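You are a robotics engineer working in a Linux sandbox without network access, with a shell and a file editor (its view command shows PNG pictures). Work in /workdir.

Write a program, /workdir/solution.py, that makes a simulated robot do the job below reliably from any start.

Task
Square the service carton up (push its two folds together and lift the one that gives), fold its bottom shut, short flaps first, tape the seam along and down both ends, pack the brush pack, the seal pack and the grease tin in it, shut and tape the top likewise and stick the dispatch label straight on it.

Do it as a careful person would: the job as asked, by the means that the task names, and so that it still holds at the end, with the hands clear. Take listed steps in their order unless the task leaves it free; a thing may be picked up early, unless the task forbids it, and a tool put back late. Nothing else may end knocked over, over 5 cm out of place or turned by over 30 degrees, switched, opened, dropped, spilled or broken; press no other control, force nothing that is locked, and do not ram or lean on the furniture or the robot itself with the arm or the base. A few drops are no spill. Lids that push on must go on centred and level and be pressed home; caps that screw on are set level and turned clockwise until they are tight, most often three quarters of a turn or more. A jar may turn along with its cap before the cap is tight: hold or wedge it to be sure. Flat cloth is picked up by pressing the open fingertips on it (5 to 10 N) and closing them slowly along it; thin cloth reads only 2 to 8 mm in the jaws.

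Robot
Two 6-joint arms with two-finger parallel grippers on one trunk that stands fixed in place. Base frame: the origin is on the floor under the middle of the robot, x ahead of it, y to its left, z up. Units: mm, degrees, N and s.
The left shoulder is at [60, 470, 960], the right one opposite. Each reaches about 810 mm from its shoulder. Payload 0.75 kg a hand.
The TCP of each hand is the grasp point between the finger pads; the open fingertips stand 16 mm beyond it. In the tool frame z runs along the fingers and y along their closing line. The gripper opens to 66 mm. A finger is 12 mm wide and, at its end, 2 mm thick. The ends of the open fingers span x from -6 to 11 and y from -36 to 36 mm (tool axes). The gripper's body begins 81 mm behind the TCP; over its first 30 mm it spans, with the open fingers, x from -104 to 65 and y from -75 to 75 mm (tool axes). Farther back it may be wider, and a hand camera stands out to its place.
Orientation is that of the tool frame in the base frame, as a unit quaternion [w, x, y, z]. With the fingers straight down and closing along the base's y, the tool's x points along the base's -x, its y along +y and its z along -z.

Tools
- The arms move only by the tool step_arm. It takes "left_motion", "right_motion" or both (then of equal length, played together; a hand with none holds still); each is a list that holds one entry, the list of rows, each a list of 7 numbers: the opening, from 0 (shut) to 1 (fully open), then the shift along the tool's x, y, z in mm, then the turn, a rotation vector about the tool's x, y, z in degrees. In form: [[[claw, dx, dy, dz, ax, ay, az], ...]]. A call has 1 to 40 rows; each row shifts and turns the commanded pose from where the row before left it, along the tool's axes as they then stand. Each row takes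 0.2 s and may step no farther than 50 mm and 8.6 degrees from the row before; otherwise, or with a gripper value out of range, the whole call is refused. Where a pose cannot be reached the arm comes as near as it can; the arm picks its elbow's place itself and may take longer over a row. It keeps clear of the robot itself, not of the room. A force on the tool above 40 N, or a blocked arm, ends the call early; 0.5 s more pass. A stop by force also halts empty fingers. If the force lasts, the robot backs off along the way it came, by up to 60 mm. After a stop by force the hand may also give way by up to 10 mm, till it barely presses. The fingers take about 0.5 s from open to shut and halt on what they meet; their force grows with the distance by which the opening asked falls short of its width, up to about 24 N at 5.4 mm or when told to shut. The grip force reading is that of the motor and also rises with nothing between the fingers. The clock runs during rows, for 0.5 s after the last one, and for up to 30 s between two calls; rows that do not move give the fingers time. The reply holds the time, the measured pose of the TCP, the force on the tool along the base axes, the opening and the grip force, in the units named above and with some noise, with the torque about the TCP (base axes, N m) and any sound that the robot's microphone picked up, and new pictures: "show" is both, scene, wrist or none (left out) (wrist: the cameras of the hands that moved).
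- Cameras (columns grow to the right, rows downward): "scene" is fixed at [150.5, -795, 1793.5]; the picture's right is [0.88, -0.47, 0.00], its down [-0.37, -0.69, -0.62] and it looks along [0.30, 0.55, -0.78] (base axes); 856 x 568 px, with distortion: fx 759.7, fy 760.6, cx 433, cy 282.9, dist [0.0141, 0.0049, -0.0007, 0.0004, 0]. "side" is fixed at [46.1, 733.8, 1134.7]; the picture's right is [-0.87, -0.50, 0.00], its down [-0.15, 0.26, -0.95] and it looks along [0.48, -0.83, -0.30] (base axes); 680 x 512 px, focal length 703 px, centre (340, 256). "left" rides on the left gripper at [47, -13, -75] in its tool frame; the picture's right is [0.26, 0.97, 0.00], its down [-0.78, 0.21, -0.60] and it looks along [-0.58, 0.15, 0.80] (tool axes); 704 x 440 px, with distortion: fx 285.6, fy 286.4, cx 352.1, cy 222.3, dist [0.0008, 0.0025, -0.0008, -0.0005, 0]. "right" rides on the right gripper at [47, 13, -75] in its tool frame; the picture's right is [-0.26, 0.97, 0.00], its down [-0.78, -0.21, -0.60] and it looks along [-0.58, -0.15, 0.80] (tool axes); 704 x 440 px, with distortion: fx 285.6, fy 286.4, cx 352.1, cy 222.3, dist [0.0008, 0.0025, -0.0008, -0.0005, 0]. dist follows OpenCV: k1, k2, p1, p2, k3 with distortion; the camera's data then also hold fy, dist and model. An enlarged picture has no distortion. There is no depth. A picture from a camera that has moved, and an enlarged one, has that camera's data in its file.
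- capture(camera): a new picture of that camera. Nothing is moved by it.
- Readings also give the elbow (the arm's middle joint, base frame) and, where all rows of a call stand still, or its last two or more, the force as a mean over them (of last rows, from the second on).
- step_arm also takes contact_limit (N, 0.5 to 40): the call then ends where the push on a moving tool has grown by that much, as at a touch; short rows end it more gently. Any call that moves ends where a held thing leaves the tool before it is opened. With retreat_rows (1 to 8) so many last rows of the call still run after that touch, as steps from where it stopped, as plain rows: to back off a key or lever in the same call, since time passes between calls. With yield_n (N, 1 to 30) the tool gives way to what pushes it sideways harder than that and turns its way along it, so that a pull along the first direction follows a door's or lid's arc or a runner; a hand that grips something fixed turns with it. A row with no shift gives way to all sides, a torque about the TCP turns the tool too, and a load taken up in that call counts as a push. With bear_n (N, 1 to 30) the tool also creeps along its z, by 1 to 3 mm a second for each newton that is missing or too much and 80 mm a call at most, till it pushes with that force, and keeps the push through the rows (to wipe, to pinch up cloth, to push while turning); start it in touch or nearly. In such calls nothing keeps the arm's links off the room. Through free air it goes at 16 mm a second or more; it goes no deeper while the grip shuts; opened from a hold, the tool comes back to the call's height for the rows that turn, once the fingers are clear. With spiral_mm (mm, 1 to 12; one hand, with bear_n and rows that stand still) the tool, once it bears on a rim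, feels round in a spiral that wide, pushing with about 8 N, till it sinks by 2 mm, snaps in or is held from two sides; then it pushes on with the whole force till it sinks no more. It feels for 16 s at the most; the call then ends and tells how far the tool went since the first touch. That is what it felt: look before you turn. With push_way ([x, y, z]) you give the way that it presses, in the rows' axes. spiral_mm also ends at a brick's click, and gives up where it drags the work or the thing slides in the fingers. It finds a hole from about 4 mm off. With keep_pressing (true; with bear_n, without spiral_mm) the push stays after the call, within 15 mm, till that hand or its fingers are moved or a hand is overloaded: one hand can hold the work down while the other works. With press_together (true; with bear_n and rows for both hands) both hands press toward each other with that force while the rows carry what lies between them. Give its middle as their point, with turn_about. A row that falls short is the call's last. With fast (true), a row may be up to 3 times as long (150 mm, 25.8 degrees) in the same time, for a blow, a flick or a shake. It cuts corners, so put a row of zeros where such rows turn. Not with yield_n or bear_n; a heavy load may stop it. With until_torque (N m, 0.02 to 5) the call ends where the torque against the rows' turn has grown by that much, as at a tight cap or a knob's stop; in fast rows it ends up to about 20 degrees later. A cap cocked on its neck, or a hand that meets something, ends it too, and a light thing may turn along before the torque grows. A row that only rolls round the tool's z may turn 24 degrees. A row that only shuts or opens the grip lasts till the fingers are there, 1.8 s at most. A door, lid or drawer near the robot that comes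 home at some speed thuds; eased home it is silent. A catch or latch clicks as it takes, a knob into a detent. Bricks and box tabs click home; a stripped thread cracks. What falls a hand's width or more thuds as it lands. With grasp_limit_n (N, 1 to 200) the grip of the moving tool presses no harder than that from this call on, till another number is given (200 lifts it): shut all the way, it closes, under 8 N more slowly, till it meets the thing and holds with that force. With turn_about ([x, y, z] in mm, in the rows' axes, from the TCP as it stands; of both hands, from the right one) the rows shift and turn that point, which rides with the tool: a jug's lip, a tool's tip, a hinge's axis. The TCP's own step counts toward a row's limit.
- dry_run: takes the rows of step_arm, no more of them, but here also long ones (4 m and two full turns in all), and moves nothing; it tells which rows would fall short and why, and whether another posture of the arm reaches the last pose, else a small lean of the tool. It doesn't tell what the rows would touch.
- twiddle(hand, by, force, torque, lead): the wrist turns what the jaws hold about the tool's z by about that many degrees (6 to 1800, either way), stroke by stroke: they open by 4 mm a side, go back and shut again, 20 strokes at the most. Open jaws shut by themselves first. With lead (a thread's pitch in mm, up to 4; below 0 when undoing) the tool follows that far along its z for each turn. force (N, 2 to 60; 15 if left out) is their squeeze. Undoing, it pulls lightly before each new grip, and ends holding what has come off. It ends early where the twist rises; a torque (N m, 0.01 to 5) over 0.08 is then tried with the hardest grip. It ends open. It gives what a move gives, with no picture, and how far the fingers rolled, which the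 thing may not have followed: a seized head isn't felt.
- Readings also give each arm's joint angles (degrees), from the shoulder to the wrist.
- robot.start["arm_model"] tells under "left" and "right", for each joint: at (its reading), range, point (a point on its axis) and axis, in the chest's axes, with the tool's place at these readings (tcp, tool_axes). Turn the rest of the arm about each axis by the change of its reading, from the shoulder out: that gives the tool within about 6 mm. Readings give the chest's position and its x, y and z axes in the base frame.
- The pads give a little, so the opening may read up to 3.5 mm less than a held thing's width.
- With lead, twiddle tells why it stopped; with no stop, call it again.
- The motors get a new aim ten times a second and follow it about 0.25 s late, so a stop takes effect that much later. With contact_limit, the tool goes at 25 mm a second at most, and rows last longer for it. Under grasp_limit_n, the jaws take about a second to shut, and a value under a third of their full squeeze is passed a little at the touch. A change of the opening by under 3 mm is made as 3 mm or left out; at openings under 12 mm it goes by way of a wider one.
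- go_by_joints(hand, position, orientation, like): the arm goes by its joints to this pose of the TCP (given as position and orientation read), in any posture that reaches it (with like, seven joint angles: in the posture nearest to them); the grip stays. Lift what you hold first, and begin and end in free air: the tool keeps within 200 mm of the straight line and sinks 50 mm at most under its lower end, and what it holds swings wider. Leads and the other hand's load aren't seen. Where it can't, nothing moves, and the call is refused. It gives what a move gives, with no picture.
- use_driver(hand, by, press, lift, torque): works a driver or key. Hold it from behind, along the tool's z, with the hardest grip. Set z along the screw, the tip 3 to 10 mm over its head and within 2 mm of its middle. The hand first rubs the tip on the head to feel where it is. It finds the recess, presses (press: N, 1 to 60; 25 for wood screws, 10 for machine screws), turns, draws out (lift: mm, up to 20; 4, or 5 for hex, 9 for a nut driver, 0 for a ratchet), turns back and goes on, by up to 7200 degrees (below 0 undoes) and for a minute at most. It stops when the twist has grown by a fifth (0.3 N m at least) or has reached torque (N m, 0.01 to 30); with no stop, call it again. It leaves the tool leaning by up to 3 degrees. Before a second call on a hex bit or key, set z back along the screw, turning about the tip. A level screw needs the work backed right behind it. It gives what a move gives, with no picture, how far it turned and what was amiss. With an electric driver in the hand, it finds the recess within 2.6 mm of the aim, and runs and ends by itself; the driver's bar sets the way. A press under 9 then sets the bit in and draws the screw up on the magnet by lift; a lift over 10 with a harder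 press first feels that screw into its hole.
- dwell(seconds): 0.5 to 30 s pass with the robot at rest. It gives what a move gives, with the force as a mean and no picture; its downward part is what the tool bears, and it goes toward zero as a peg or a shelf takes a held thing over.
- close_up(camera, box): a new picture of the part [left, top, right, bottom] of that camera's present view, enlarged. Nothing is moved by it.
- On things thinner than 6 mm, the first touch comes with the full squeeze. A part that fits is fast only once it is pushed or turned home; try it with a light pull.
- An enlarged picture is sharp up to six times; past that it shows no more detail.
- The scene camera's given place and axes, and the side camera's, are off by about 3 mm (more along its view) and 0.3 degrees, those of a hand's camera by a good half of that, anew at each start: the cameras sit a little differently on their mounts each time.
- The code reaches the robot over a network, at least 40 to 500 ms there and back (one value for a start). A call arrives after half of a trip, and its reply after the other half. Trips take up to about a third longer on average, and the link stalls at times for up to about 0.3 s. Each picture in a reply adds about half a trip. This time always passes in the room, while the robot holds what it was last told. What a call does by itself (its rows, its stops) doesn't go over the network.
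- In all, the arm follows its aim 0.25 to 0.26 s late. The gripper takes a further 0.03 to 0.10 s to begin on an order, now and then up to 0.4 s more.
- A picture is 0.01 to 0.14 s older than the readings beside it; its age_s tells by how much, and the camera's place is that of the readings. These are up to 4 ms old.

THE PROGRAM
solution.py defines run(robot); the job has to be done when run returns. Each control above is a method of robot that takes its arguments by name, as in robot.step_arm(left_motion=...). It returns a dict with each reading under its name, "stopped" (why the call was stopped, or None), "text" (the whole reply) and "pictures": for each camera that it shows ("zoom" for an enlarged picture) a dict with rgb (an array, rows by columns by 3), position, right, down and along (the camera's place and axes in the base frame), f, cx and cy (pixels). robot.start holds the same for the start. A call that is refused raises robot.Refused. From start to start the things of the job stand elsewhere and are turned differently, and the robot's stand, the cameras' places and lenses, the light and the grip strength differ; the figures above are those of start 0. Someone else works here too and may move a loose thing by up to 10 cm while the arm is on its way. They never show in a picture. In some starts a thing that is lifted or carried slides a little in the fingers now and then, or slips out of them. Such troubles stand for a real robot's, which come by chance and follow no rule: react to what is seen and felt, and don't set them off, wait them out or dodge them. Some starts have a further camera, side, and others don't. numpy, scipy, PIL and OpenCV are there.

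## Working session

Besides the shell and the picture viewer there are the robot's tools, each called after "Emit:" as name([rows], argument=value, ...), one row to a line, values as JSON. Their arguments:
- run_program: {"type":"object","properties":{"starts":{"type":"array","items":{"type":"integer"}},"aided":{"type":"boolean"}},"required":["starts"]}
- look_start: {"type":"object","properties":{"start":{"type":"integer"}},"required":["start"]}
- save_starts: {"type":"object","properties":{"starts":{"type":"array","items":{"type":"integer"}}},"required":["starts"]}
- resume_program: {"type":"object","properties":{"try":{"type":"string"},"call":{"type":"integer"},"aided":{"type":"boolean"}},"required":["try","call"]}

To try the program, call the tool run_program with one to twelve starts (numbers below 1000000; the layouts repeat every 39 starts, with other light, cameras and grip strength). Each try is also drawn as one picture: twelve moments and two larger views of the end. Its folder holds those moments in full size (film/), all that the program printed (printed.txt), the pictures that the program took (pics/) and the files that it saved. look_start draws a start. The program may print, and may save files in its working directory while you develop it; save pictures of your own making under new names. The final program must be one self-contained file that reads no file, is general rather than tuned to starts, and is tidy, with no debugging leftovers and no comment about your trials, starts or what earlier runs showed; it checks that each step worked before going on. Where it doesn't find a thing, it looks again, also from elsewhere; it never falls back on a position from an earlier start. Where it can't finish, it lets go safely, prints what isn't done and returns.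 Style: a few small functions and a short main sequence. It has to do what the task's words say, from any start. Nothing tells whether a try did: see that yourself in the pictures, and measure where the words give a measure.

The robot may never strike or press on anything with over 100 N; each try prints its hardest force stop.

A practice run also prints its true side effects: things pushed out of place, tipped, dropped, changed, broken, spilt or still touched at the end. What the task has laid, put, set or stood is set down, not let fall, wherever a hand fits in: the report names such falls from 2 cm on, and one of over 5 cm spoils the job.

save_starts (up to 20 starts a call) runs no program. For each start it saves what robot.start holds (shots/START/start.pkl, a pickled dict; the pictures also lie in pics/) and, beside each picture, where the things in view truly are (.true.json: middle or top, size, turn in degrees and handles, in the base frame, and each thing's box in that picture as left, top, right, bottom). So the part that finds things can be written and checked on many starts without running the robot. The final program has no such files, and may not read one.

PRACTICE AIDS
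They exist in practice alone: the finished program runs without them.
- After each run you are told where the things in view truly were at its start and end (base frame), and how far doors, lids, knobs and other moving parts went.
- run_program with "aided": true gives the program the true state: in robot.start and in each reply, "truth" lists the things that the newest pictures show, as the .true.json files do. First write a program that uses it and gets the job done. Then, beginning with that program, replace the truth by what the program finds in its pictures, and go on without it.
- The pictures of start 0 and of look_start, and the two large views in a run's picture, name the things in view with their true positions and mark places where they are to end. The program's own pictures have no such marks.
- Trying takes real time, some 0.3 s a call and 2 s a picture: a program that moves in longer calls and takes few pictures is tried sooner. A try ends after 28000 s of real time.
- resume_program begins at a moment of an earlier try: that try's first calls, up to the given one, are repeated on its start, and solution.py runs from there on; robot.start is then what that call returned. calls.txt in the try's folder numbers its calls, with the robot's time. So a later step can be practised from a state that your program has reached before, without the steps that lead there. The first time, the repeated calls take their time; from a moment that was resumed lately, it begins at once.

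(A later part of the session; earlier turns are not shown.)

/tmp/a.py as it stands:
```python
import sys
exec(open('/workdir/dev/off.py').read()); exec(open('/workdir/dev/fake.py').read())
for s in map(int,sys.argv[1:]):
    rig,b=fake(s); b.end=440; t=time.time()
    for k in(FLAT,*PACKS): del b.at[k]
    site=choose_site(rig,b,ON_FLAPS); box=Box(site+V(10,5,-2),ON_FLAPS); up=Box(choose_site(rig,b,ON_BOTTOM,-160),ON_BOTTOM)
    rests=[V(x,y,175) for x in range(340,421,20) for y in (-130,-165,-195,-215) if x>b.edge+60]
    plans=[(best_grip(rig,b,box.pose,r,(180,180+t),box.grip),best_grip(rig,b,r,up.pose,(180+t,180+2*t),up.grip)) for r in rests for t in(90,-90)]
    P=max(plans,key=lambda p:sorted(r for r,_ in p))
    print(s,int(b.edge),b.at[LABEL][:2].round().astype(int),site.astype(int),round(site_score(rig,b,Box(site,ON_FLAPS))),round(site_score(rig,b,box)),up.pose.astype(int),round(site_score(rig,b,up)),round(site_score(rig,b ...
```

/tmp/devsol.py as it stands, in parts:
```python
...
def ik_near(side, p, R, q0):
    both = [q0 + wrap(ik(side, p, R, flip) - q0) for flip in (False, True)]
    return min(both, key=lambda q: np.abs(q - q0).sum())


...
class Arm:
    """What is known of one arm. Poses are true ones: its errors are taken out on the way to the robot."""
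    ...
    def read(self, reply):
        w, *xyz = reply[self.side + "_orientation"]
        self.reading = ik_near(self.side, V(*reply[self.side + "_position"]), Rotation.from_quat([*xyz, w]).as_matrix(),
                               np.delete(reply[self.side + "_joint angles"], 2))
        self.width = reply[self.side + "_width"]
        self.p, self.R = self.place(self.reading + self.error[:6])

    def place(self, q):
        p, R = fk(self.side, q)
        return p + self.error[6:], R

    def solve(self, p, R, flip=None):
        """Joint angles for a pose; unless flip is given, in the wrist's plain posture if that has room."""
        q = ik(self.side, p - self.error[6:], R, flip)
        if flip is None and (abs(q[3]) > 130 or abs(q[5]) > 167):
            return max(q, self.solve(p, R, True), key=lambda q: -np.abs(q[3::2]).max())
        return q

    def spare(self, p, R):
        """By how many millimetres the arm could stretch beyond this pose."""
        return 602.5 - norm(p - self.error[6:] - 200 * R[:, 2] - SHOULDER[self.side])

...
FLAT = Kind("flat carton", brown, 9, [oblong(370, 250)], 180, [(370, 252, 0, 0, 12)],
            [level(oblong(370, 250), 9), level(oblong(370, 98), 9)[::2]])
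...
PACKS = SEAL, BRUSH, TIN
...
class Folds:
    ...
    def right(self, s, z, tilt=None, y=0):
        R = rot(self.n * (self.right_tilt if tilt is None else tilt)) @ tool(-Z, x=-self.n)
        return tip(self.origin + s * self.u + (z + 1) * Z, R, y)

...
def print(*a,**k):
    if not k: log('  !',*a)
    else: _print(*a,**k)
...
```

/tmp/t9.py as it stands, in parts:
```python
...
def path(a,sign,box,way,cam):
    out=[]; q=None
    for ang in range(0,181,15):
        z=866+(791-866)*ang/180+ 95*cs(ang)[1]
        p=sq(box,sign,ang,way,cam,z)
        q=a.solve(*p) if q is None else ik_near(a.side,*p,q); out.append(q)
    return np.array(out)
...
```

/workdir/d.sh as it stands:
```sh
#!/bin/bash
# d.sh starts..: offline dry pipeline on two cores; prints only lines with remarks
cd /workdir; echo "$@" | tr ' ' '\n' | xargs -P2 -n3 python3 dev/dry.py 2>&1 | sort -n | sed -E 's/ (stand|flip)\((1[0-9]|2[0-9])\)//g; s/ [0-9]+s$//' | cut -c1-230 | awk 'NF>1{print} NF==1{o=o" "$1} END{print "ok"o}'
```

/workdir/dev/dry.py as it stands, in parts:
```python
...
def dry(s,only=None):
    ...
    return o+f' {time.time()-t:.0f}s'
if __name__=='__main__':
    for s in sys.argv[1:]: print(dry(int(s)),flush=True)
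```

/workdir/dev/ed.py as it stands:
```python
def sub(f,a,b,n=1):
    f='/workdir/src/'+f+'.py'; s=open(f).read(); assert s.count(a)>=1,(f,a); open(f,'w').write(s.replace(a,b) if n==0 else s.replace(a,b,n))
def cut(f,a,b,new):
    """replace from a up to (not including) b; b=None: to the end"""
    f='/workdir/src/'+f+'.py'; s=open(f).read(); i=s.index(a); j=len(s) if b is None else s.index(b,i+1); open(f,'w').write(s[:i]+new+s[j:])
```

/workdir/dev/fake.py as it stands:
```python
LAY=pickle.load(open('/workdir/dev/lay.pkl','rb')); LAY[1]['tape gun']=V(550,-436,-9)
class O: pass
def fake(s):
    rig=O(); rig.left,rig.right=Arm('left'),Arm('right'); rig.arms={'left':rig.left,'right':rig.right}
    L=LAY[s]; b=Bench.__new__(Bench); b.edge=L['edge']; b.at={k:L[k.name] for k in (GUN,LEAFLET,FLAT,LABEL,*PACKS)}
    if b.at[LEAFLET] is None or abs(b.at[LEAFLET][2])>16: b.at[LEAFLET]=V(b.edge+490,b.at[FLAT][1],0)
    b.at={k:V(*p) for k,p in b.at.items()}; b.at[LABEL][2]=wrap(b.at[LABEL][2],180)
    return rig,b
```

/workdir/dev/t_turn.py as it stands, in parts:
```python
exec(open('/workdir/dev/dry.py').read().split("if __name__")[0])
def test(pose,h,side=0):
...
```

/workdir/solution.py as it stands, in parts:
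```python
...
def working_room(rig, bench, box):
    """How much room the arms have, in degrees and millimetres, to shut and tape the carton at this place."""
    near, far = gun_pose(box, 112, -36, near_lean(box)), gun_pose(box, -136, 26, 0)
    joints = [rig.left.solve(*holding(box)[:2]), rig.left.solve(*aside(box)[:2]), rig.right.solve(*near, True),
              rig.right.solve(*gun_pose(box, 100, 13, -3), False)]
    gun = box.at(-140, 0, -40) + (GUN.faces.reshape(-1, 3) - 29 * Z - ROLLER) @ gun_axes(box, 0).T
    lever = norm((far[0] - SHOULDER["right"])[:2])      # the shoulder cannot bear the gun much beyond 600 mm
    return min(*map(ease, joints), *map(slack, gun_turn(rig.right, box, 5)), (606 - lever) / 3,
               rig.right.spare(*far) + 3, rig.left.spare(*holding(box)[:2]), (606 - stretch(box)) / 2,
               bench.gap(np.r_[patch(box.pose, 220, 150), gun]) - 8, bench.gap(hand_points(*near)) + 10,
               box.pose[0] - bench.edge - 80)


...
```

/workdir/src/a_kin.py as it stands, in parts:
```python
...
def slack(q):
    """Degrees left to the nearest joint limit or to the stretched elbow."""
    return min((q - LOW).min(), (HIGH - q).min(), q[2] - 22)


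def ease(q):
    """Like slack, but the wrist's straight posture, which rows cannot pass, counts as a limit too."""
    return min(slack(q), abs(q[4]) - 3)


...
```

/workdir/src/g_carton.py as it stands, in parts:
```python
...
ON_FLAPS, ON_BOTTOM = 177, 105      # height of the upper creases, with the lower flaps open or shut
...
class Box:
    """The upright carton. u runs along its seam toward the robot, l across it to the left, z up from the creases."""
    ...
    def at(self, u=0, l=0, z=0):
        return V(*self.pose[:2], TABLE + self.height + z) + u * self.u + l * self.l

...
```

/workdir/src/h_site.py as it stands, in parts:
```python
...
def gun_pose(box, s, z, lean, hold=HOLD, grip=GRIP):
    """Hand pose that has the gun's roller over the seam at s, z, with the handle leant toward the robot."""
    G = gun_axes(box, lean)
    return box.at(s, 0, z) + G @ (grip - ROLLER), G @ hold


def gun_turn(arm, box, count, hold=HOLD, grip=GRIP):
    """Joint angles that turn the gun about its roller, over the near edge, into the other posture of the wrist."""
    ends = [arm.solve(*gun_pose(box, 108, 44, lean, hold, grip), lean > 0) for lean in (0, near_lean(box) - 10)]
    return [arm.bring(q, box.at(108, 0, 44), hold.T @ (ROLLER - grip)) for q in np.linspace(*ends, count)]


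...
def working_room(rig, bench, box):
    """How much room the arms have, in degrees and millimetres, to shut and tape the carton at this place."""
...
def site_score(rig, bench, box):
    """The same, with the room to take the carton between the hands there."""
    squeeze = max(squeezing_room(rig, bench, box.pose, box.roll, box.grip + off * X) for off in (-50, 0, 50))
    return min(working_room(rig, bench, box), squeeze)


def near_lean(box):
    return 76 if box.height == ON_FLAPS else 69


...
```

```bash
cd /workdir && head -12 /tmp/bash_jobs.1000/422f34aa9524/stdout | tail -7; cat src/m_fill.py; cat /tmp/a.py | tail -1 | cut -c200-; python3 /tmp/a.py 10 24
```

```text
{'near': 75.6, 'left': -4, 'far': -4, 'right': -3}
0: stand(2)
1: square(gap1loverbend)
2: square(gap-8rpush_folds)
3: square(gap-7rpush_folds) stand(-2)
4: square(gap-7rpush_folds) stand(-2)
5: square(gap-0rpush_folds) stand(0)
# ---------------------------------------------------------------- packing

LEAN = 23                                   # the hand fits into the carton only when it leans
BERTH = {BRUSH: (1, 10), SEAL: (-1, 6), TIN: (0, 0)}        # which end it goes to, and the grip from the pack's middle


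def spread_longs(rig, bench):
    """Bend both long flaps outward at once, to make room for the hand."""
    def both(speed, *goals):
        rig.go(speed, touching=True, **{side: [on_edge(box, side, *goal) for goal in goals] for side in rig.arms})

    box = bench.box
    start = min(0, max(box.flaps["left"], box.flaps["right"]))
    for side, arm in rig.arms.items():
        arm.opening = 40
        rig.hover(arm, *on_edge(box, side, start, 0, 18)[:2])
    both(35, (start,), *[(a, 11) for a in np.linspace(start, -46, 8)])
    rig.call("dwell", seconds=5)
    both(50, (-35,), (-24,), (-24, 0, 30))
    if look_at_box(rig, bench, rig.left, rig.right, left=-26, right=-26).flaps["right"] > -14:
        raise Failed("the long flaps do not stay spread")


def packing_grasp(rig, bench, kind, pose):
    """The room that the right hand has to take a pack at this pose with the lean that it needs, and how it does."""
    ways = [(turn, LEAN, 0, BERTH[kind][1]) for turn in range(0, 360, 20 if kind is TIN else 180)]
    return max((grasp_room(bench, rig.right, kind, pose, how, bench.box.room()) - abs(wrap(pose[2] + how[0] - 70)) / 40, how)
               for how in ways)


def slide_box(rig, bench, by):
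    """Slide the open carton to the left, or to the right if by is negative, with the right hand inside its wall."""
    def pose(out, z):
        return tip(box.at(0, 0, z) + out * way, tool(aim(bearing(way), 12), x=-way))

    box, way, far = bench.box, np.sign(by) * bench.box.l, abs(by)
    rig.park(rig.left)
    rig.right.opening = 66
    rig.hover(rig.right, *pose(50, 30))
    rig.go(40, right=[pose(50, -20), pose(70 + far, -20), pose(50 + far, -20), pose(50 + far, 30)])
    bench.box = box.moved(box.pose + by * box.l)
    look_at_box(rig, bench, rig.left, rig.right)


def give_way(rig, bench, kind):
    """Slide the carton off a pack that lies too close beside it to be taken."""
    def room(by):
        return grasps(bench, rig.left, kind, box.moved(box.pose - by * box.l).room())[0][0]

    box = bench.box
    bench.locate(rig, kind, rig.left)
    if room(0) < min(-2, room(70) - 6) and box.pose[1] > -255:
        slide_box(rig, bench, -next(by for by in (30, 50, 70) if room(by) >= min(0, room(70))))


def back_in_place(rig, bench):
    """Slide the packed carton to the left or right till the arms have room to shut it."""
    def room(by):
        return min(working_room(rig, bench, box.moved(box.pose + by * box.l)), 10) - abs(by) / 20

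    box = bench.box
    by = max((0, -20, *range(20, 121, 10)), key=room)
    if room(0) < 3 and room(by) > room(0) + 3:
        slide_box(rig, bench, by)


def hand_on(rig, bench, kind):
    """Bring a pack within reach of the right hand; if there is no room for it there, shift the others away first."""
    def handy(pose):
        return -norm(pose[:2] - SHOULDER["right"][:2]) - abs(pose[2] - 70) / 2

    def fits(pose):
        return packing_grasp(rig, bench, kind, pose)[0] > 7

    others = sorted(set(PACKS) & set(bench.at) - {kind}, key=lambda k: bench.at[k][1])
    if not fits(bench.at[kind]):
        give_way(rig, bench, kind)
    while not fits(bench.at[kind]) and not shift_pack(rig, bench, kind, handy, fits):
        if not others:
            raise Failed(f"there is no way to hand the {kind.name} on")
        shift_pack(rig, bench, others.pop(0), off_to_the_left)


def put_in(rig, bench, kind):
    """Set a pack on the carton's floor; to get to an end, the hand has to lean that way too."""
    def pose(k, z):
        p, R = grasp(kind, V(*box.at(57 * end * k, 35 - off)[:2], bearing(box.l)), 0, LEAN, 20 * end, off)
        return p + (z + (16 if end else 5)) * Z, R

    (end, off), right, box = BERTH[kind], rig.right, bench.box
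    rig.park(rig.left)
    room, how = packing_grasp(rig, bench, kind, bench.locate(rig, kind, right))
    if room < 0:
        raise Failed(f"the {kind.name} has got out of reach")
    take(rig, bench, right, kind, how)
    rig.hover(right, *pose(.6, 190))
    rig.go(80, right=[pose(.6, 50), pose(1, 20)])
    rig.go(30, right=pose(1, 0))
    rig.release(right, 12)
    rig.go(60, right=[pose(.85, 25), pose(.6, 50), pose(.6, 190)])


def pack(rig, bench, kind):
    if not bench.box.shows(kind):
        attempt(rig, bench, hand_on, kind)
        put_in(rig, bench, kind)
        if not look_at_box(rig, bench, rig.right).shows(kind):
            raise Failed(f"the {kind.name} is not in the carton")
    del bench.at[kind]


ound(site_score(rig,b,Box(up.pose+V(18,0,1),ON_BOTTOM))),'rest',P[0][1][1][:2].astype(int),P[0][1][2][1],[(round(r),int(h[3][0])) for r,h in P],f'{time.time()-t:.0f}s')
10 248 [468  37] [ 350 -160  169] 22 20 [ 340 -220  169] 6 -3 rest [ 400 -130] 90 [(6, -50), (6, 0)] 3s
24 208 [417 146] [ 350 -175  169] 23 21 [ 340 -175  169] 14 13 rest [ 400 -165] 90 [(6, -50), (11, 0)] 3s
```

```bash
cd /workdir && grep -n "def ease" -A8 src/a_kin.py; grep -n "def slack" -A5 src/a_kin.py; grep -n "^RANGE\|^LIMIT\|^LOW\|^HIGH" src/a_kin.py; cat > /tmp/t.py <<'EOF'
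exec(open('/workdir/dev/off.py').read()); exec(open('/workdir/dev/fake.py').read())
rig,b=fake(10); b.end=440
for k in(FLAT,*PACKS): del b.at[k]
for pose in((340,-220,169),(340,-205,169),(350,-220,169),(340,-175,169),(330,-175,169),(330,-190,174),(340,-220,163)):
    box=Box(pose,ON_BOTTOM); l=near_lean(box)
    print(pose,round(working_room(rig,b,box)),round(site_score(rig,b,box)),*[(round(ease(q)),round(slack(q))) for q in [rig.right.solve(*gun_pose(box,*g),True) for g in((112,-36,l),(140,34,l-8),(142,0,l),(136,-10,l),(150,-32,44),(150,44,50))]])
    if pose==(340,-220,169): print(*[rig.right.solve(*gun_pose(box,*g),True).round() for g in((108,44,l-10),(112,-36,l),(140,34,l-8),(142,0,l),(136,-10,l),(150,-32,44),(150,44,50))],sep='\n')
EOF
python3 /tmp/t.py; python3 dev/dry.py 10
```

```text
125:def ease(q):
126-    """Like slack, but the wrist's straight posture, which rows cannot pass, counts as a limit too."""
127-    return min(slack(q), abs(q[4]) - 3)
128-
129-
130-def shifted(side, q, error, p, R):
131-    """Where a frame on the hand truly is; error holds the joints' offsets (6) and the shoulder's (3)."""
132-    (p0, R0), (p1, R1) = fk(side, q), fk(side, q + error[:6])
133-    M = R1 @ R0.T
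120:def slack(q):
121-    """Degrees left to the nearest joint limit or to the stretched elbow."""
122-    return min((q - LOW).min(), (HIGH - q).min(), q[2] - 22)
123-
124-
125-def ease(q):
77:LOW, HIGH = V(-175, -104, 2, -175, -105, -175), V(175, 70, 178, 175, 126, 175)
(340, -220, 169) 6 6 (27, 27) (32, 32) (28, 28) (28, 28) (26, 26) (34, 34)
[118. -19. 149.  93. -65.  62.]
[125.  14. 151.  85. -76.  91.]
[126. -10. 146.  95. -71.  67.]
[130.   7. 146.  92. -77.  79.]
[129.   9. 147.  91. -77.  82.]
[115. -17. 152.  91. -54.  79.]
[120. -23. 144. 102. -63.  58.]
(340, -205, 169) 12 3 (30, 30) (35, 35) (29, 29) (29, 29) (28, 28) (36, 36)
(350, -220, 169) 6 1 (26, 26) (31, 31) (29, 29) (29, 29) (25, 25) (33, 33)
(340, -175, 169) 12 -5 (32, 32) (38, 38) (31, 31) (31, 31) (33, 33) (41, 41)
(330, -175, 169) 2 0 (31, 31) (37, 37) (30, 30) (30, 30) (34, 34) (42, 42)
(330, -190, 174) 2 2 (27, 27) (32, 32) (29, 29) (30, 30) (26, 26) (34, 34)
(340, -220, 163) 8 -5 (29, 29) (33, 33) (27, 27) (28, 28) (33, 33) (40, 40)
10: stand(6) flip(6) seal(j5=2rput_in) tape2 FAIL the right arm cannot reach [ 156. -293.  933.] ['tape_seam', 'lay_tape', 'near_end'] 40s
```

```bash
cd /workdir && cat > /tmp/t.py <<'EOF'
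import sys
s=open('/workdir/dev/dry.py').read(); s=s[:s.rindex('\nfor ')] if '\nfor ' in s else s[:s.index("if __name__")]
exec(s)
_row=Arm.row
def row(a,p,R,push):
    try: return _row(a,p,R,push)
    except Failed:
        print('box',B.box.pose,'q',a.q.round(),'->',ik_near(a.side,p,R,a.q).round(),a.spare(p,R)); raise
Arm.row=row
_cs=choose_site
def choose_site(*a):
    r=_cs(*a); print('site',r,a[2:]); return r
_sb=slide_box
def slide_box(rig,b,by): print('slide',by); _sb(rig,b,by)
print(dry(10))
EOF
tail -5 dev/dry.py | cut -c1-200; python3 /tmp/t.py
```

```text
        if w: o+=f' {n}('+' '.join(w)+')'
        if n==only: break
    return o+f' {time.time()-t:.0f}s'
if __name__=='__main__':
    for s in sys.argv[1:]: print(dry(int(s)),flush=True)
site [ 350. -160.  169.] (177,)
site [ 350. -160.  169.] (177,)
site [ 340. -220.  169.] (105, -160)
box [ 340. -220.  169.] q [ 75. -70. 181.  74. -14.  82.] -> [ 78. -70. 184.  76. -17.  81.] 564.105675267623
10: stand(6) flip(6) seal(j5=2rput_in) tape2 FAIL the right arm cannot reach [ 156. -293.  933.] ['tape_seam', 'lay_tape', 'near_end'] 42s
```

```bash
cd /workdir && cat > /tmp/t.py <<'EOF'
exec(open('/workdir/dev/off.py').read()); exec(open('/workdir/dev/fake.py').read())
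rig,b=fake(10); b.end=440
for k in(FLAT,*PACKS): del b.at[k]
box=Box((340,-220,169),ON_BOTTOM)
for q in gun_turn(rig.right,box,41)[::3]: print(q.round().astype(int),rig.right.place(q)[0].round(),round(602-rig.right.spare(*rig.right.place(q))))
for pose in((340,-220,169),(340,-205,169),(340,-190,169),(350,-220,169),(340,-175,169),(330,-175,169),(330,-190,174),(340,-220,163),(340,-220,174),(360,-220,169)):
    box=Box(pose,ON_BOTTOM); Q=gun_turn(rig.right,box,41); print(pose,round(working_room(rig,b,box)),round(site_score(rig,b,box)),round(min(map(slack,gun_turn(rig.right,box,5)))),round(min(map(slack,Q))),np.argmin(list(map(slack,Q))),np.abs(np.diff(Q,axis=0)).max().round())
EOF
python3 /tmp/t.py
```

```text
[ 33 -27 130  51  47 108] [ 268. -198. 1066.] 310
[ 36 -36 138  54  39 104] [ 247. -211. 1069.] 271
[ 39 -44 146  58  31 101] [ 227. -222. 1068.] 234
[ 44 -51 152  61  22  98] [ 210. -232. 1065.] 203
[ 50 -57 158  64  14  94] [ 195. -240. 1061.] 175
[ 57 -61 162  67   5  91] [ 184. -246. 1056.] 154
[ 65 -67 167  70  -3  87] [ 172. -257. 1052.] 128
[ 73 -71 176  73 -12  84] [ 162. -273.  997.] 81
[ 81 -70 185  76 -20  80] [ 156. -295.  928.] 34
[ 89 -69 186  79 -28  77] [ 157. -298.  924.] 28
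[ 97 -60 167  83 -37  73] [ 151. -241. 1045.] 129
[105 -52 163  86 -45  70] [ 142. -225. 1042.] 147
[112 -41 158  89 -54  67] [ 128. -204. 1035.] 172
[117 -25 152  92 -62  63] [ 109. -176. 1018.] 206
(340, -220, 169) 6 6 6 -8 27 14.0
(340, -205, 169) 12 3 16 15 25 5.0
(340, -190, 169) 12 -5 20 19 25 4.0
(350, -220, 169) 6 1 14 12 24 5.0
(340, -175, 169) 12 -5 23 22 25 4.0
(330, -175, 169) 2 0 22 21 24 4.0
(330, -190, 174) 2 2 16 15 26 5.0
(340, -220, 163) 8 -5 14 13 23 5.0
(340, -220, 174) -10 -10 -2 -5 16 16.0
(360, -220, 169) 6 -7 15 14 26 5.0
```

```bash
cd /workdir && python3 - <<'EOF'
exec(open('dev/ed.py').read())
sub('h_site','*map(slack, gun_turn(rig.right, box, 5)), (606 - lever) / 3,','min(map(slack, gun_turn(rig.right, box, 9))) - 5, (606 - lever) / 3,')
EOF
(python3 /tmp/a.py 10 6 19 23 37 > /tmp/o0 & python3 /tmp/a.py 33 2 9 28 27 7 > /tmp/o1; wait); cat /tmp/o0 /tmp/o1; ./d.sh 10 19 37 6; cat src/[a-z]_*.py > solution.py; python3 -m py_compile solution.py; cp solution.py bak/final_117.py
```

```text
10 248 [468  37] [ 350 -145  169] 20 17 [ 380 -205  169] 5 -7 rest [ 400 -165] 270 [(9, 25), (5, 50)] 4s
6 208 [443 -51] [ 350 -190  163] 11 7 [ 370 -190  169] -1 -1 rest [ 380 -195] 270 [(3, 25), (-1, 50)] 3s
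19 252 [436  -9] [ 370 -175  169] 19 17 [ 370 -205  174] 1 -8 rest [ 340 -165] 270 [(6, 50), (1, 50)] 3s
23 244 [446  27] [ 350 -145  169] 20 17 [ 360 -205  174] 5 0 rest [ 340 -130] 270 [(6, 50), (5, 50)] 4s
37 252 [450  47] [ 360 -160  169] 19 17 [ 350 -220  169] 3 2 rest [ 400 -195] 90 [(4, -50), (3, 0)] 4s
33 292 [490   0] [ 390 -160  163] 15 10 [ 380 -160  174] 8 1 rest [ 400 -165] 270 [(6, 0), (6, 50)] 3s
2 204 [506  -1] [ 340 -145  169] 21 20 [ 330 -160  174] 16 9 rest [ 400 -165] 90 [(6, -50), (13, 0)] 3s
9 252 [547 -24] [ 360 -160  169] 19 17 [ 350 -160  169] 15 14 rest [ 340 -130] 270 [(6, 50), (13, 0)] 3s
28 296 [564  64] [ 390 -160  163] 14 10 [ 390 -175  169] 13 7 rest [ 400 -130] 270 [(12, 0), (6, 50)] 3s
27 304 [604 -40] [ 400 -160  163] 12 7 [ 400 -160  163] 12 6 rest [ 400 -130] 270 [(10, 0), (8, 25)] 3s
7 296 [452  76] [ 390 -160  163] 14 10 [ 390 -205  169] 8 3 rest [ 400 -165] 270 [(6, 0), (6, 50)] 4s
6: square(gap-3rpush_folds) stand(3) flip(-1)
10: stand(6) flip(5)
19: square(gap-4rpush_folds) flip(1)
37: square(gap2loverbend) flip(3) seal(j5=3rput_in)
ok
```

Emit:
run_program(starts=[277,280,283,286,289,292])

```text
start 277: the program ran to its end; ended at 2865 s after 879 calls; force stops 0; side effects: none; picture: runs/117_start277/film.png
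truly, at the start (base frame, mm): service carton middle [490.0, -175.0, 742.0], turned -90.0 degrees; brush pack middle [395.0, 10.0, 755.0], turned -6.0 degrees; service carton inside top [445.0, -175.0, 818.0], turned -90.0 degrees; seal pack middle [395.0, 95.0, 753.0], turned 7.0 degrees; grease tin middle [386.0, 198.0, 757.0], turned -5.0 degrees; dispatch label middle [540.0, 50.0, 815.0], turned -90.0 degrees; service carton back bottom flap middle [401.0, -325.0, 751.0], turned to 0.0 degrees (shut 90.0, open 0.0); service carton front bottom flap middle [401.0, -175.0, 742.0], turned to 0.0 degrees (shut 90.0, open 0.0); service carton left bottom flap middle [405.0, -140.0, 748.0], turned to 0.0 degrees (shut 90.0, open 0.0); service carton back wall middle [490.0, -325.0, 751.0], turned to 178.0 degrees (shut 90.0, open 0.0); service carton right bottom flap middle [405.0, -360.0, 744.0], turned to -0.0 degrees (shut 90.0, open 0.0); service carton left wall middle [490.0, -140.0, 748.0], turned to 2.0 degrees (shut 90.0, open 0.0); service carton right wall middle [490.0, -360.0, 744.0], turned to 2.0 degrees (shut 90.0, open 0.0); label feeder middle [566.0, 50.0, 777.0], turned -90.0 degrees; service carton back top flap middle [579.0, -325.0, 751.0], turned to 0.0 degrees (shut 90.0, open 0.0); service carton front top flap middle [579.0, -175.0, 742.0], turned to 0.0 degrees (shut 90.0, open 0.0)
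truly, at the end (base frame, mm): service carton middle [414.0, -89.0, 792.0], turned -11.0 degrees; brush pack middle [341.0, -130.0, 762.0], turned 81.0 degrees; service carton inside top [400.0, -164.0, 748.0], turned -11.0 degrees; seal pack middle [471.0, -148.0, 760.0], turned 80.0 degrees; grease tin middle [408.0, -129.0, 760.0], turned 134.0 degrees; dispatch label middle [393.0, -133.0, 845.0], turned -100.0 degrees
truly, parts that move: service carton back bottom flap turns from 90 (shut) to 0 (open) degrees: 0 at the start, -16.8 to 90.3 on the way, 90 at the end; service carton front bottom flap turns from 90 (shut) to 0 (open) degrees: 0 at the start, -1.5 to 90.3 on the way, 90 at the end; service carton left bottom flap turns from 90 (shut) to 0 (open) degrees: 0 at the start, 0 to 125.8 on the way, 89.7 at the end; service carton back wall turns from 90 (shut) to 0 (open) degrees: 178 at the start, 52.3 to 178 on the way, 91.3 at the end; service carton right bottom flap turns from 90 (shut) to 0 (open) degrees: -0 at the start, -0 to 133.4 on the way, 89.7 at the end; service carton left wall turns from 90 (shut) to 0 (open) degrees: 2 at the start, 2 to 127.7 on the way, 88.7 at the end; service carton right wall turns from 90 (shut) to 0 (open) degrees: 2 at the start, 2 to 127.7 on the way, 88.7 at the end; service carton back top flap turns from 90 (shut) to 0 (open) degrees: 0 at the start, -48 to 90.4 on the way, 90.1 at the end
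the brush pack is not in the hand; trying again
a move was stopped: stopped in row 4 (right hand): the held thing left the tool; the commanded pose is now the measured one; trying again
The carton is packed, taped and labelled.

start 280: the program ran to its end; ended at 2703 s after 823 calls; force stops 0; side effects: none; picture: runs/117_start280/film.png
truly, at the start (base frame, mm): service carton middle [460.0, -196.0, 742.0], turned -98.0 degrees; brush pack middle [350.0, 64.0, 755.0], turned -108.0 degrees; service carton inside top [416.0, -190.0, 818.0], turned -98.0 degrees; seal pack middle [416.0, 264.0, 753.0], turned 115.0 degrees; grease tin middle [592.0, 222.0, 757.0], turned 180.0 degrees; dispatch label middle [452.0, 76.0, 815.0], turned -81.0 degrees; label feeder middle [478.0, 80.0, 777.0], turned -81.0 degrees; service carton left bottom flap middle [381.0, -150.0, 748.0], turned to 0.0 degrees (shut 90.0, open 0.0); service carton front bottom flap middle [372.0, -184.0, 742.0], turned to 0.0 degrees (shut 90.0, open 0.0); service carton left wall middle [465.0, -162.0, 748.0], turned to 2.0 degrees (shut 90.0, open 0.0); service carton back bottom flap middle [351.0, -333.0, 751.0], turned to 0.0 degrees (shut 90.0, open 0.0); service carton left top flap middle [549.0, -173.0, 748.0], turned to 0.0 degrees (shut 90.0, open 0.0); service carton back wall middle [439.0, -345.0, 751.0], turned to 178.0 degrees (shut 90.0, open 0.0); service carton front top flap middle [548.0, -209.0, 742.0], turned to 0.0 degrees (shut 90.0, open 0.0); service carton right bottom flap middle [350.0, -368.0, 744.0], turned to -0.0 degrees (shut 90.0, open 0.0); service carton right wall middle [434.0, -380.0, 744.0], turned to 2.0 degrees (shut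 90.0, open 0.0)
truly, at the end (base frame, mm): service carton middle [409.0, -129.0, 792.0], turned -10.0 degrees; brush pack middle [330.0, -165.0, 762.0], turned -102.0 degrees; service carton inside top [395.0, -205.0, 748.0], turned -10.0 degrees; seal pack middle [461.0, -189.0, 760.0], turned -99.0 degrees; grease tin middle [398.0, -169.0, 760.0], turned -21.0 degrees; dispatch label middle [387.0, -176.0, 846.0], turned -101.0 degrees
truly, parts that move: service carton left bottom flap turns from 90 (shut) to 0 (open) degrees: 0 at the start, 0 to 128.6 on the way, 89.7 at the end; service carton front bottom flap turns from 90 (shut) to 0 (open) degrees: 0 at the start, -0.6 to 90.5 on the way, 90 at the end; service carton left wall turns from 90 (shut) to 0 (open) degrees: 2 at the start, 2 to 133.2 on the way, 89.7 at the end; service carton back bottom flap turns from 90 (shut) to 0 (open) degrees: 0 at the start, -8.9 to 90.5 on the way, 90 at the end; service carton left top flap turns from 90 (shut) to 0 (open) degrees: 0 at the start, 0 to 135 on the way, 90 at the end; service carton back wall turns from 90 (shut) to 0 (open) degrees: 178 at the start, 46.8 to 178 on the way, 90.3 at the end; service carton front top flap turns from 90 (shut) to 0 (open) degrees: 0 at the start, -49.2 to 90.5 on the way, 90.3 at the end; service carton right bottom flap turns from 90 (shut) to 0 (open) degrees: -0 at the start, -0 to 135.7 on the way, 89.7 at the end
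The carton is packed, taped and labelled.

start 283: the program ran to its end; ended at 2585 s after 795 calls; force stops 0; side effects: none; picture: runs/117_start283/film.png
truly, at the start (base frame, mm): service carton middle [484.0, -246.0, 742.0], turned -96.0 degrees; brush pack middle [341.0, -29.0, 755.0], turned 4.0 degrees; service carton inside top [439.0, -241.0, 818.0], turned -96.0 degrees; seal pack middle [326.0, 68.0, 753.0], turned -7.0 degrees; grease tin middle [335.0, 145.0, 757.0], turned 80.0 degrees; dispatch label middle [472.0, 33.0, 815.0], turned -60.0 degrees; label feeder middle [495.0, 46.0, 777.0], turned -60.0 degrees; service carton back bottom flap middle [378.0, -385.0, 751.0], turned to 0.0 degrees (shut 90.0, open 0.0); service carton back wall middle [467.0, -395.0, 751.0], turned to 178.0 degrees (shut 90.0, open 0.0); service carton right bottom flap middle [378.0, -421.0, 744.0], turned to -0.0 degrees (shut 90.0, open 0.0); service carton right wall middle [463.0, -430.0, 744.0], turned to 2.0 degrees (shut 90.0, open 0.0); service carton front bottom flap middle [395.0, -236.0, 742.0], turned to 0.0 degrees (shut 90.0, open 0.0); service carton left bottom flap middle [403.0, -202.0, 748.0], turned to 0.0 degrees (shut 90.0, open 0.0); service carton left wall middle [488.0, -211.0, 748.0], turned to 2.0 degrees (shut 90.0, open 0.0); service carton back top flap middle [555.0, -405.0, 751.0], turned to 0.0 degrees (shut 90.0, open 0.0); service carton right top flap middle [547.0, -440.0, 744.0], turned to -0.0 degrees (shut 90.0, open 0.0)
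truly, at the end (base frame, mm): service carton middle [408.0, -149.0, 792.0], turned -8.0 degrees; brush pack middle [336.0, -193.0, 762.0], turned -97.0 degrees; service carton inside top [397.0, -225.0, 748.0], turned -8.0 degrees; seal pack middle [466.0, -207.0, 760.0], turned 82.0 degrees; grease tin middle [402.0, -193.0, 760.0], turned -97.0 degrees; dispatch label middle [394.0, -194.0, 845.0], turned -99.0 degrees; red tape gun middle [442.0, -653.0, 769.0], turned 9.0 degrees
truly, parts that move: service carton back bottom flap turns from 90 (shut) to 0 (open) degrees: 0 at the start, -17.8 to 90.3 on the way, 90 at the end; service carton back wall turns from 90 (shut) to 0 (open) degrees: 178 at the start, 51.5 to 178 on the way, 91.4 at the end; service carton right bottom flap turns from 90 (shut) to 0 (open) degrees: -0 at the start, -0 to 133.6 on the way, 89.7 at the end; service carton right wall turns from 90 (shut) to 0 (open) degrees: 2 at the start, 2 to 128.5 on the way, 88.6 at the end; service carton front bottom flap turns from 90 (shut) to 0 (open) degrees: 0 at the start, -1.5 to 90.3 on the way, 90 at the end; service carton left bottom flap turns from 90 (shut) to 0 (open) degrees: 0 at the start, 0 to 126.3 on the way, 89.7 at the end; service carton left wall turns from 90 (shut) to 0 (open) degrees: 2 at the start, 2 to 128.5 on the way, 88.6 at the end; service carton back top flap turns from 90 (shut) to 0 (open) degrees: 0 at the start, -49.7 to 90.3 on the way, 90.1 at the end
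The carton is packed, taped and labelled.

start 286: the program ran to its end; ended at 2327 s after 749 calls; force stops 0; side effects: none; picture: runs/117_start286/film.png
truly, at the start (base frame, mm): service carton middle [412.0, -256.0, 742.0], turned -75.0 degrees; brush pack middle [445.0, -44.0, 755.0], turned 57.0 degrees; service carton inside top [369.0, -268.0, 818.0], turned -75.0 degrees; seal pack middle [606.0, 123.0, 753.0], turned -166.0 degrees; grease tin middle [468.0, 61.0, 757.0], turned 131.0 degrees; dispatch label middle [574.0, -11.0, 815.0], turned -111.0 degrees; service carton left bottom flap middle [321.0, -244.0, 748.0], turned to 0.0 degrees (shut 90.0, open 0.0); service carton left wall middle [403.0, -222.0, 748.0], turned to 2.0 degrees (shut 90.0, open 0.0); service carton front bottom flap middle [326.0, -279.0, 742.0], turned to 0.0 degrees (shut 90.0, open 0.0); service carton left top flap middle [485.0, -201.0, 748.0], turned to 0.0 degrees (shut 90.0, open 0.0); service carton back bottom flap middle [365.0, -424.0, 751.0], turned to 0.0 degrees (shut 90.0, open 0.0); service carton front top flap middle [498.0, -233.0, 742.0], turned to 0.0 degrees (shut 90.0, open 0.0); service carton back wall middle [451.0, -401.0, 751.0], turned to 178.0 degrees (shut 90.0, open 0.0); service carton right bottom flap middle [378.0, -457.0, 744.0], turned to -0.0 degrees (shut 90.0, open 0.0); service carton right wall middle [460.0, -435.0, 744.0], turned to 2.0 degrees (shut 90.0, open 0.0); service carton back top flap middle [537.0, -378.0, 751.0], turned to 0.0 degrees (shut 90.0, open 0.0)
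truly, at the end (base frame, mm): service carton middle [405.0, -88.0, 792.0], turned -8.0 degrees; brush pack middle [337.0, -130.0, 762.0], turned 83.0 degrees; service carton inside top [395.0, -164.0, 748.0], turned -8.0 degrees; seal pack middle [462.0, -135.0, 760.0], turned -95.0 degrees; grease tin middle [400.0, -131.0, 760.0], turned 155.0 degrees; dispatch label middle [386.0, -139.0, 845.0], turned -97.0 degrees
truly, parts that move: service carton left bottom flap turns from 90 (shut) to 0 (open) degrees: 0 at the start, 0 to 121.8 on the way, 89.7 at the end; service carton left wall turns from 90 (shut) to 0 (open) degrees: 2 at the start, 2 to 128.6 on the way, 89.3 at the end; service carton front bottom flap turns from 90 (shut) to 0 (open) degrees: 0 at the start, -1.5 to 90.3 on the way, 90 at the end; service carton left top flap turns from 90 (shut) to 0 (open) degrees: 0 at the start, -0.1 to 134.9 on the way, 90 at the end; service carton back bottom flap turns from 90 (shut) to 0 (open) degrees: 0 at the start, -14.5 to 90.3 on the way, 90 at the end; service carton front top flap turns from 90 (shut) to 0 (open) degrees: 0 at the start, -47.7 to 90.4 on the way, 90.3 at the end; service carton back wall turns from 90 (shut) to 0 (open) degrees: 178 at the start, 51.4 to 178 on the way, 90.7 at the end; service carton right bottom flap turns from 90 (shut) to 0 (open) degrees: -0 at the start, -0 to 131.6 on the way, 89.7 at the end
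The carton is packed, taped and labelled.

start 289: the program ran to its end; ended at 3097 s after 992 calls; force stops 1, the hardest at 40 N; side effects: none; picture: runs/117_start289/film.png
truly, at the start (base frame, mm): service carton middle [490.0, -175.0, 742.0], turned -90.0 degrees; brush pack middle [433.0, 1.0, 755.0], turned -93.0 degrees; service carton inside top [445.0, -175.0, 818.0], turned -90.0 degrees; seal pack middle [498.0, 192.0, 753.0], turned -44.0 degrees; grease tin middle [408.0, 209.0, 757.0], turned 148.0 degrees; dispatch label middle [540.0, 50.0, 815.0], turned -90.0 degrees; service carton left bottom flap middle [405.0, -140.0, 748.0], turned to 0.0 degrees (shut 90.0, open 0.0); service carton front bottom flap middle [401.0, -175.0, 742.0], turned to 0.0 degrees (shut 90.0, open 0.0); label feeder middle [566.0, 50.0, 777.0], turned -90.0 degrees; service carton left wall middle [490.0, -140.0, 748.0], turned to 2.0 degrees (shut 90.0, open 0.0); service carton back bottom flap middle [401.0, -325.0, 751.0], turned to 0.0 degrees (shut 90.0, open 0.0); service carton right bottom flap middle [405.0, -360.0, 744.0], turned to -0.0 degrees (shut 90.0, open 0.0); service carton back wall middle [490.0, -325.0, 751.0], turned to 178.0 degrees (shut 90.0, open 0.0); service carton left top flap middle [575.0, -140.0, 748.0], turned to 0.0 degrees (shut 90.0, open 0.0); service carton front top flap middle [579.0, -175.0, 742.0], turned to 0.0 degrees (shut 90.0, open 0.0); service carton right wall middle [490.0, -360.0, 744.0], turned to 2.0 degrees (shut 90.0, open 0.0)
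truly, at the end (base frame, mm): service carton middle [410.0, -102.0, 792.0], turned -10.0 degrees; brush pack middle [339.0, -141.0, 762.0], turned -100.0 degrees; service carton inside top [396.0, -177.0, 748.0], turned -10.0 degrees; seal pack middle [464.0, -157.0, 760.0], turned 80.0 degrees; grease tin middle [403.0, -139.0, 760.0], turned -21.0 degrees; dispatch label middle [388.0, -151.0, 845.0], turned -101.0 degrees
truly, parts that move: service carton left bottom flap turns from 90 (shut) to 0 (open) degrees: 0 at the start, 0 to 126.8 on the way, 89.7 at the end; service carton front bottom flap turns from 90 (shut) to 0 (open) degrees: 0 at the start, -1.5 to 90.3 on the way, 90 at the end; service carton left wall turns from 90 (shut) to 0 (open) degrees: 2 at the start, 2 to 128.5 on the way, 89 at the end; service carton back bottom flap turns from 90 (shut) to 0 (open) degrees: 0 at the start, -16.3 to 90.3 on the way, 90 at the end; service carton right bottom flap turns from 90 (shut) to 0 (open) degrees: -0 at the start, -0 to 132.9 on the way, 89.7 at the end; service carton back wall turns from 90 (shut) to 0 (open) degrees: 178 at the start, 51.6 to 178 on the way, 91 at the end; service carton left top flap turns from 90 (shut) to 0 (open) degrees: 0 at the start, 0 to 135.4 on the way, 90 at the end; service carton front top flap turns from 90 (shut) to 0 (open) degrees: 0 at the start, -53.7 to 90.4 on the way, 90.3 at the end
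a move was stopped: stopped in row 9 (right hand): the arm was blocked; the commanded pose is now the measured one; trying again
the brush pack is not in the hand; trying again
the brush pack has got out of reach; trying again
a move was stopped: stopped in row 13 (right hand): the force on the tool passed its limit at 40 N (the readings are from after the stop); the commanded pose is now the measured one; trying again
The carton is packed, taped and labelled.

start 292: the program ran to its end; ended at 2941 s after 983 calls; force stops 1, the hardest at 40 N; side effects: none; picture: runs/117_start292/film.png
truly, at the start (base frame, mm): service carton middle [409.0, -250.0, 742.0], turned -69.0 degrees; brush pack middle [409.0, 125.0, 755.0], turned 74.0 degrees; service carton inside top [367.0, -266.0, 818.0], turned -69.0 degrees; seal pack middle [322.0, 97.0, 753.0], turned 176.0 degrees; grease tin middle [482.0, 248.0, 757.0], turned -86.0 degrees; dispatch label middle [436.0, -9.0, 815.0], turned -84.0 degrees; label feeder middle [462.0, -6.0, 777.0], turned -84.0 degrees; service carton left bottom flap middle [317.0, -247.0, 748.0], turned to 0.0 degrees (shut 90.0, open 0.0); service carton left wall middle [397.0, -218.0, 748.0], turned to 2.0 degrees (shut 90.0, open 0.0); service carton front bottom flap middle [326.0, -282.0, 742.0], turned to 0.0 degrees (shut 90.0, open 0.0); service carton left top flap middle [476.0, -188.0, 748.0], turned to 0.0 degrees (shut 90.0, open 0.0); service carton front top flap middle [492.0, -219.0, 742.0], turned to 0.0 degrees (shut 90.0, open 0.0); service carton back bottom flap middle [379.0, -422.0, 751.0], turned to 0.0 degrees (shut 90.0, open 0.0); service carton back wall middle [462.0,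 -391.0, 751.0], turned to 178.0 degrees (shut 90.0, open 0.0); service carton right bottom flap middle [395.0, -454.0, 744.0], turned to -0.0 degrees (shut 90.0, open 0.0); service carton back top flap middle [545.0, -360.0, 751.0], turned to 0.0 degrees (shut 90.0, open 0.0)
truly, at the end (base frame, mm): service carton middle [333.0, -47.0, 792.0], turned -17.0 degrees; brush pack middle [249.0, -85.0, 762.0], turned 72.0 degrees; service carton inside top [311.0, -120.0, 748.0], turned -17.0 degrees; seal pack middle [383.0, -112.0, 760.0], turned -106.0 degrees; grease tin middle [317.0, -91.0, 760.0], turned 69.0 degrees; dispatch label middle [307.0, -91.0, 846.0], turned -107.0 degrees
truly, parts that move: service carton left bottom flap turns from 90 (shut) to 0 (open) degrees: 0 at the start, 0 to 130.6 on the way, 89.7 at the end; service carton left wall turns from 90 (shut) to 0 (open) degrees: 2 at the start, 2 to 131.8 on the way, 88.3 at the end; service carton front bottom flap turns from 90 (shut) to 0 (open) degrees: 0 at the start, -1.5 to 90.3 on the way, 90 at the end; service carton left top flap turns from 90 (shut) to 0 (open) degrees: 0 at the start, 0 to 138.1 on the way, 90 at the end; service carton front top flap turns from 90 (shut) to 0 (open) degrees: 0 at the start, -59.6 to 90.4 on the way, 90.3 at the end; service carton back bottom flap turns from 90 (shut) to 0 (open) degrees: 0 at the start, -18.5 to 90.4 on the way, 90 at the end; service carton back wall turns from 90 (shut) to 0 (open) degrees: 178 at the start, 48.2 to 178 on the way, 91.7 at the end; service carton right bottom flap turns from 90 (shut) to 0 (open) degrees: -0 at the start, -0 to 134.5 on the way, 89.7 at the end
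a move was stopped: stopped in row 4 (left hand): the held thing left the tool; the commanded pose is now the measured one; trying again
a move was stopped: stopped in row 4 (right hand): the held thing left the tool; the commanded pose is now the measured one; trying again
a move was stopped: stopped in row 5 (left hand): the force on the tool passed its limit at 40 N (the readings are from after the stop); the commanded pose is now the measured one; trying again
a move was stopped: out of reach; trying again
The carton is packed, taped and labelled.
```

```bash
cd /workdir && cmp solution.py bak/final_117.py && echo same && for s in 277 280 283 286 289 292; do ls runs/117_start$s/pics/*.png | tail -4 | xargs -n1 basename | tr '\n' ' '; echo; done; python3 - <<'EOF'
from PIL import Image, ImageDraw
import glob
W=Image.new('RGB',(1500,1340))
for k,s in enumerate((277,280,283,286,289,292)):
    z=sorted(glob.glob(f'runs/117_start{s}/pics/*_zoom.png'))[-1]
    h=sorted(glob.glob(f'runs/117_start{s}/pics/*_right.png')+glob.glob(f'runs/117_start{s}/pics/*_left.png'))[-1]
    for j,f in enumerate((z,h)):
        m=Image.open(f).convert('RGB').resize((500,335)); ImageDraw.Draw(m).text((5,5),str(s),fill=(0,255,0))
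        W.paste(m,(500*(k%3),670*(k//3)+335*j))
W.save('/tmp/m.png')
EOF
```

```text
same
907_zoom.png 938_right.png 940_zoom.png 944_left.png 
847_zoom.png 880_right.png 882_zoom.png 886_left.png 
818_zoom.png 850_right.png 852_zoom.png 857_left.png 
772_zoom.png 804_right.png 806_zoom.png 810_left.png 
956_zoom.png 963_left.png 964_zoom.png 998_right.png 
989_right.png 992_zoom.png 995_left.png 997_zoom.png 
```

View /tmp/m.png

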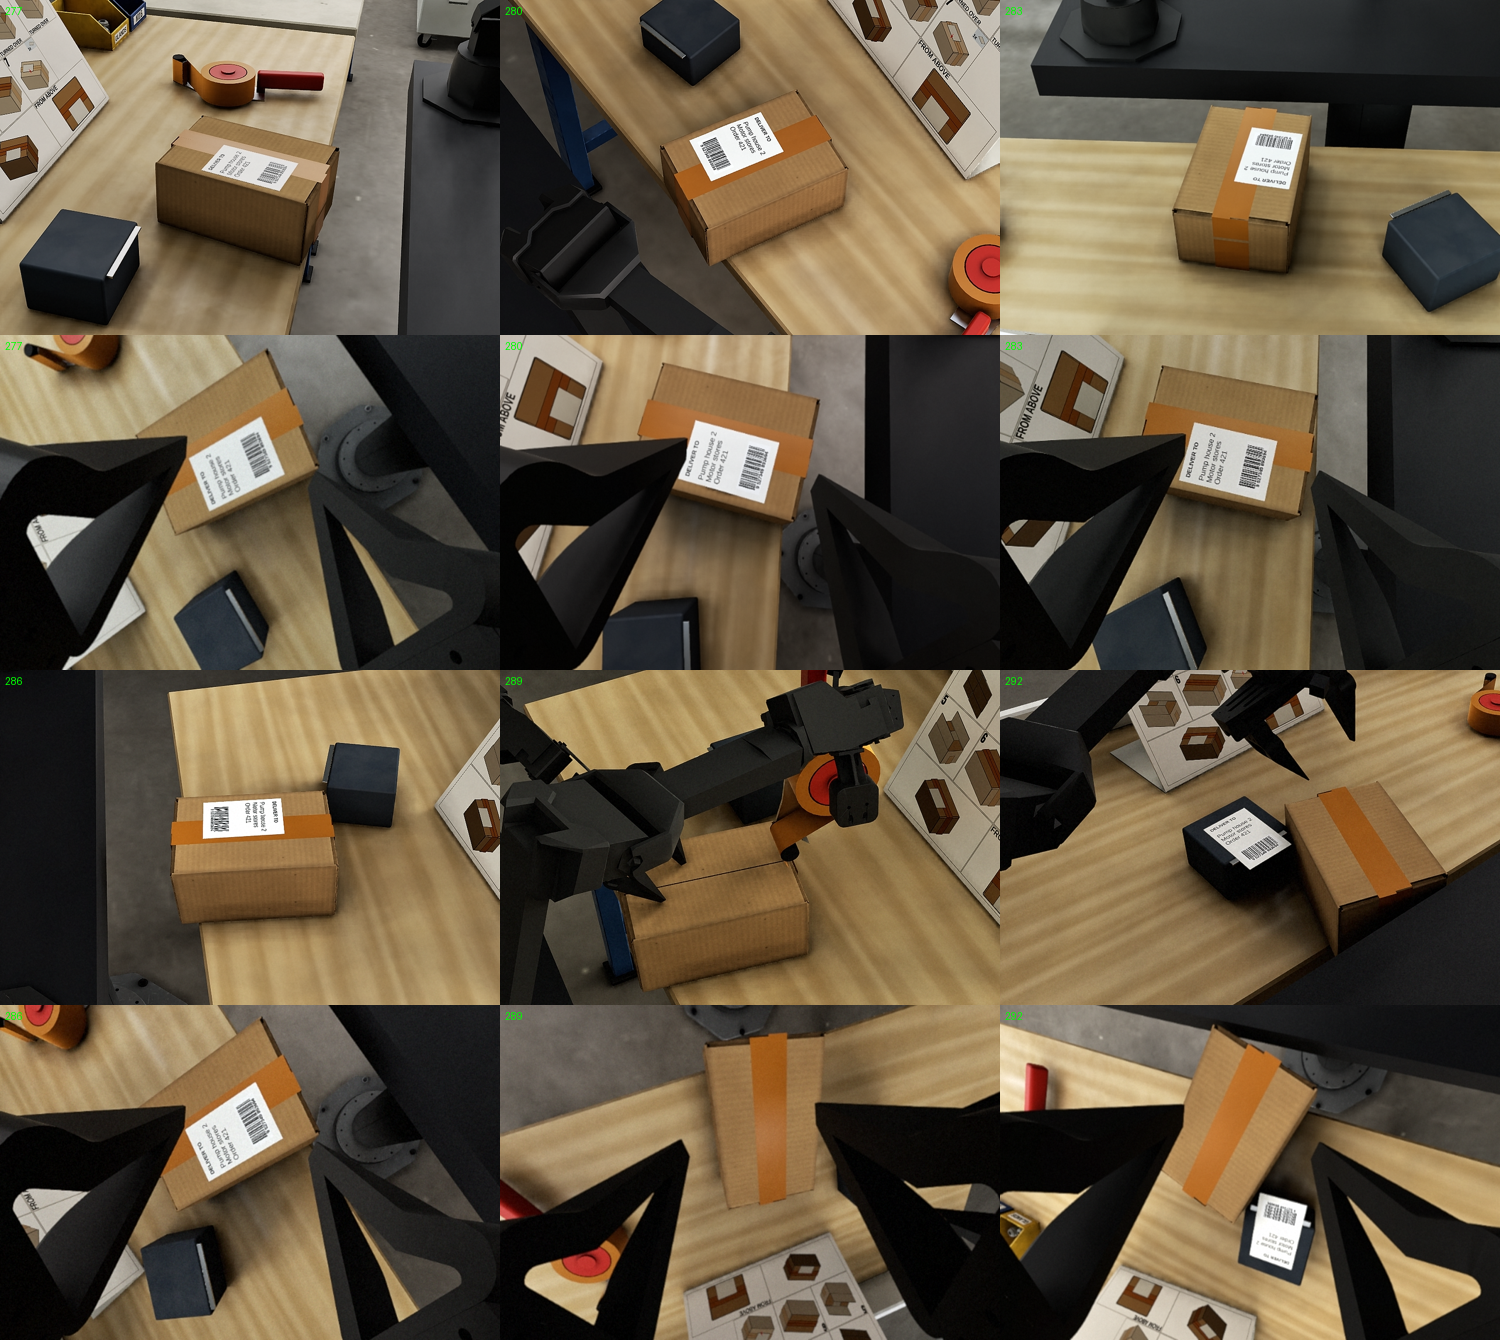

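```bash
cd /workdir && python3 - <<'EOF'
from PIL import Image, ImageDraw
import glob,os
W=Image.new('RGB',(1500,1340))
for k,s in enumerate((289,292)):
    fs=sorted(glob.glob(f'runs/117_start{s}/pics/*.png'),key=lambda f:int(os.path.basename(f).split('_')[0]))
    pick=fs[-3:]
    for j,f in enumerate(pick):
        m=Image.open(f).convert('RGB').resize((500,335)); ImageDraw.Draw(m).text((5,5),f'{s} {os.path.basename(f)}',fill=(0,255,0)); W.paste(m,(500*j,335*k))
    F=Image.open(f'runs/117_start{s}/film.png').convert('RGB').crop((0,600,1280,1000)).resize((1072,335)); W.paste(F,(0,670+335*k))
W.save('/tmp/m.png')
EOF
```

```text
(no output)
```

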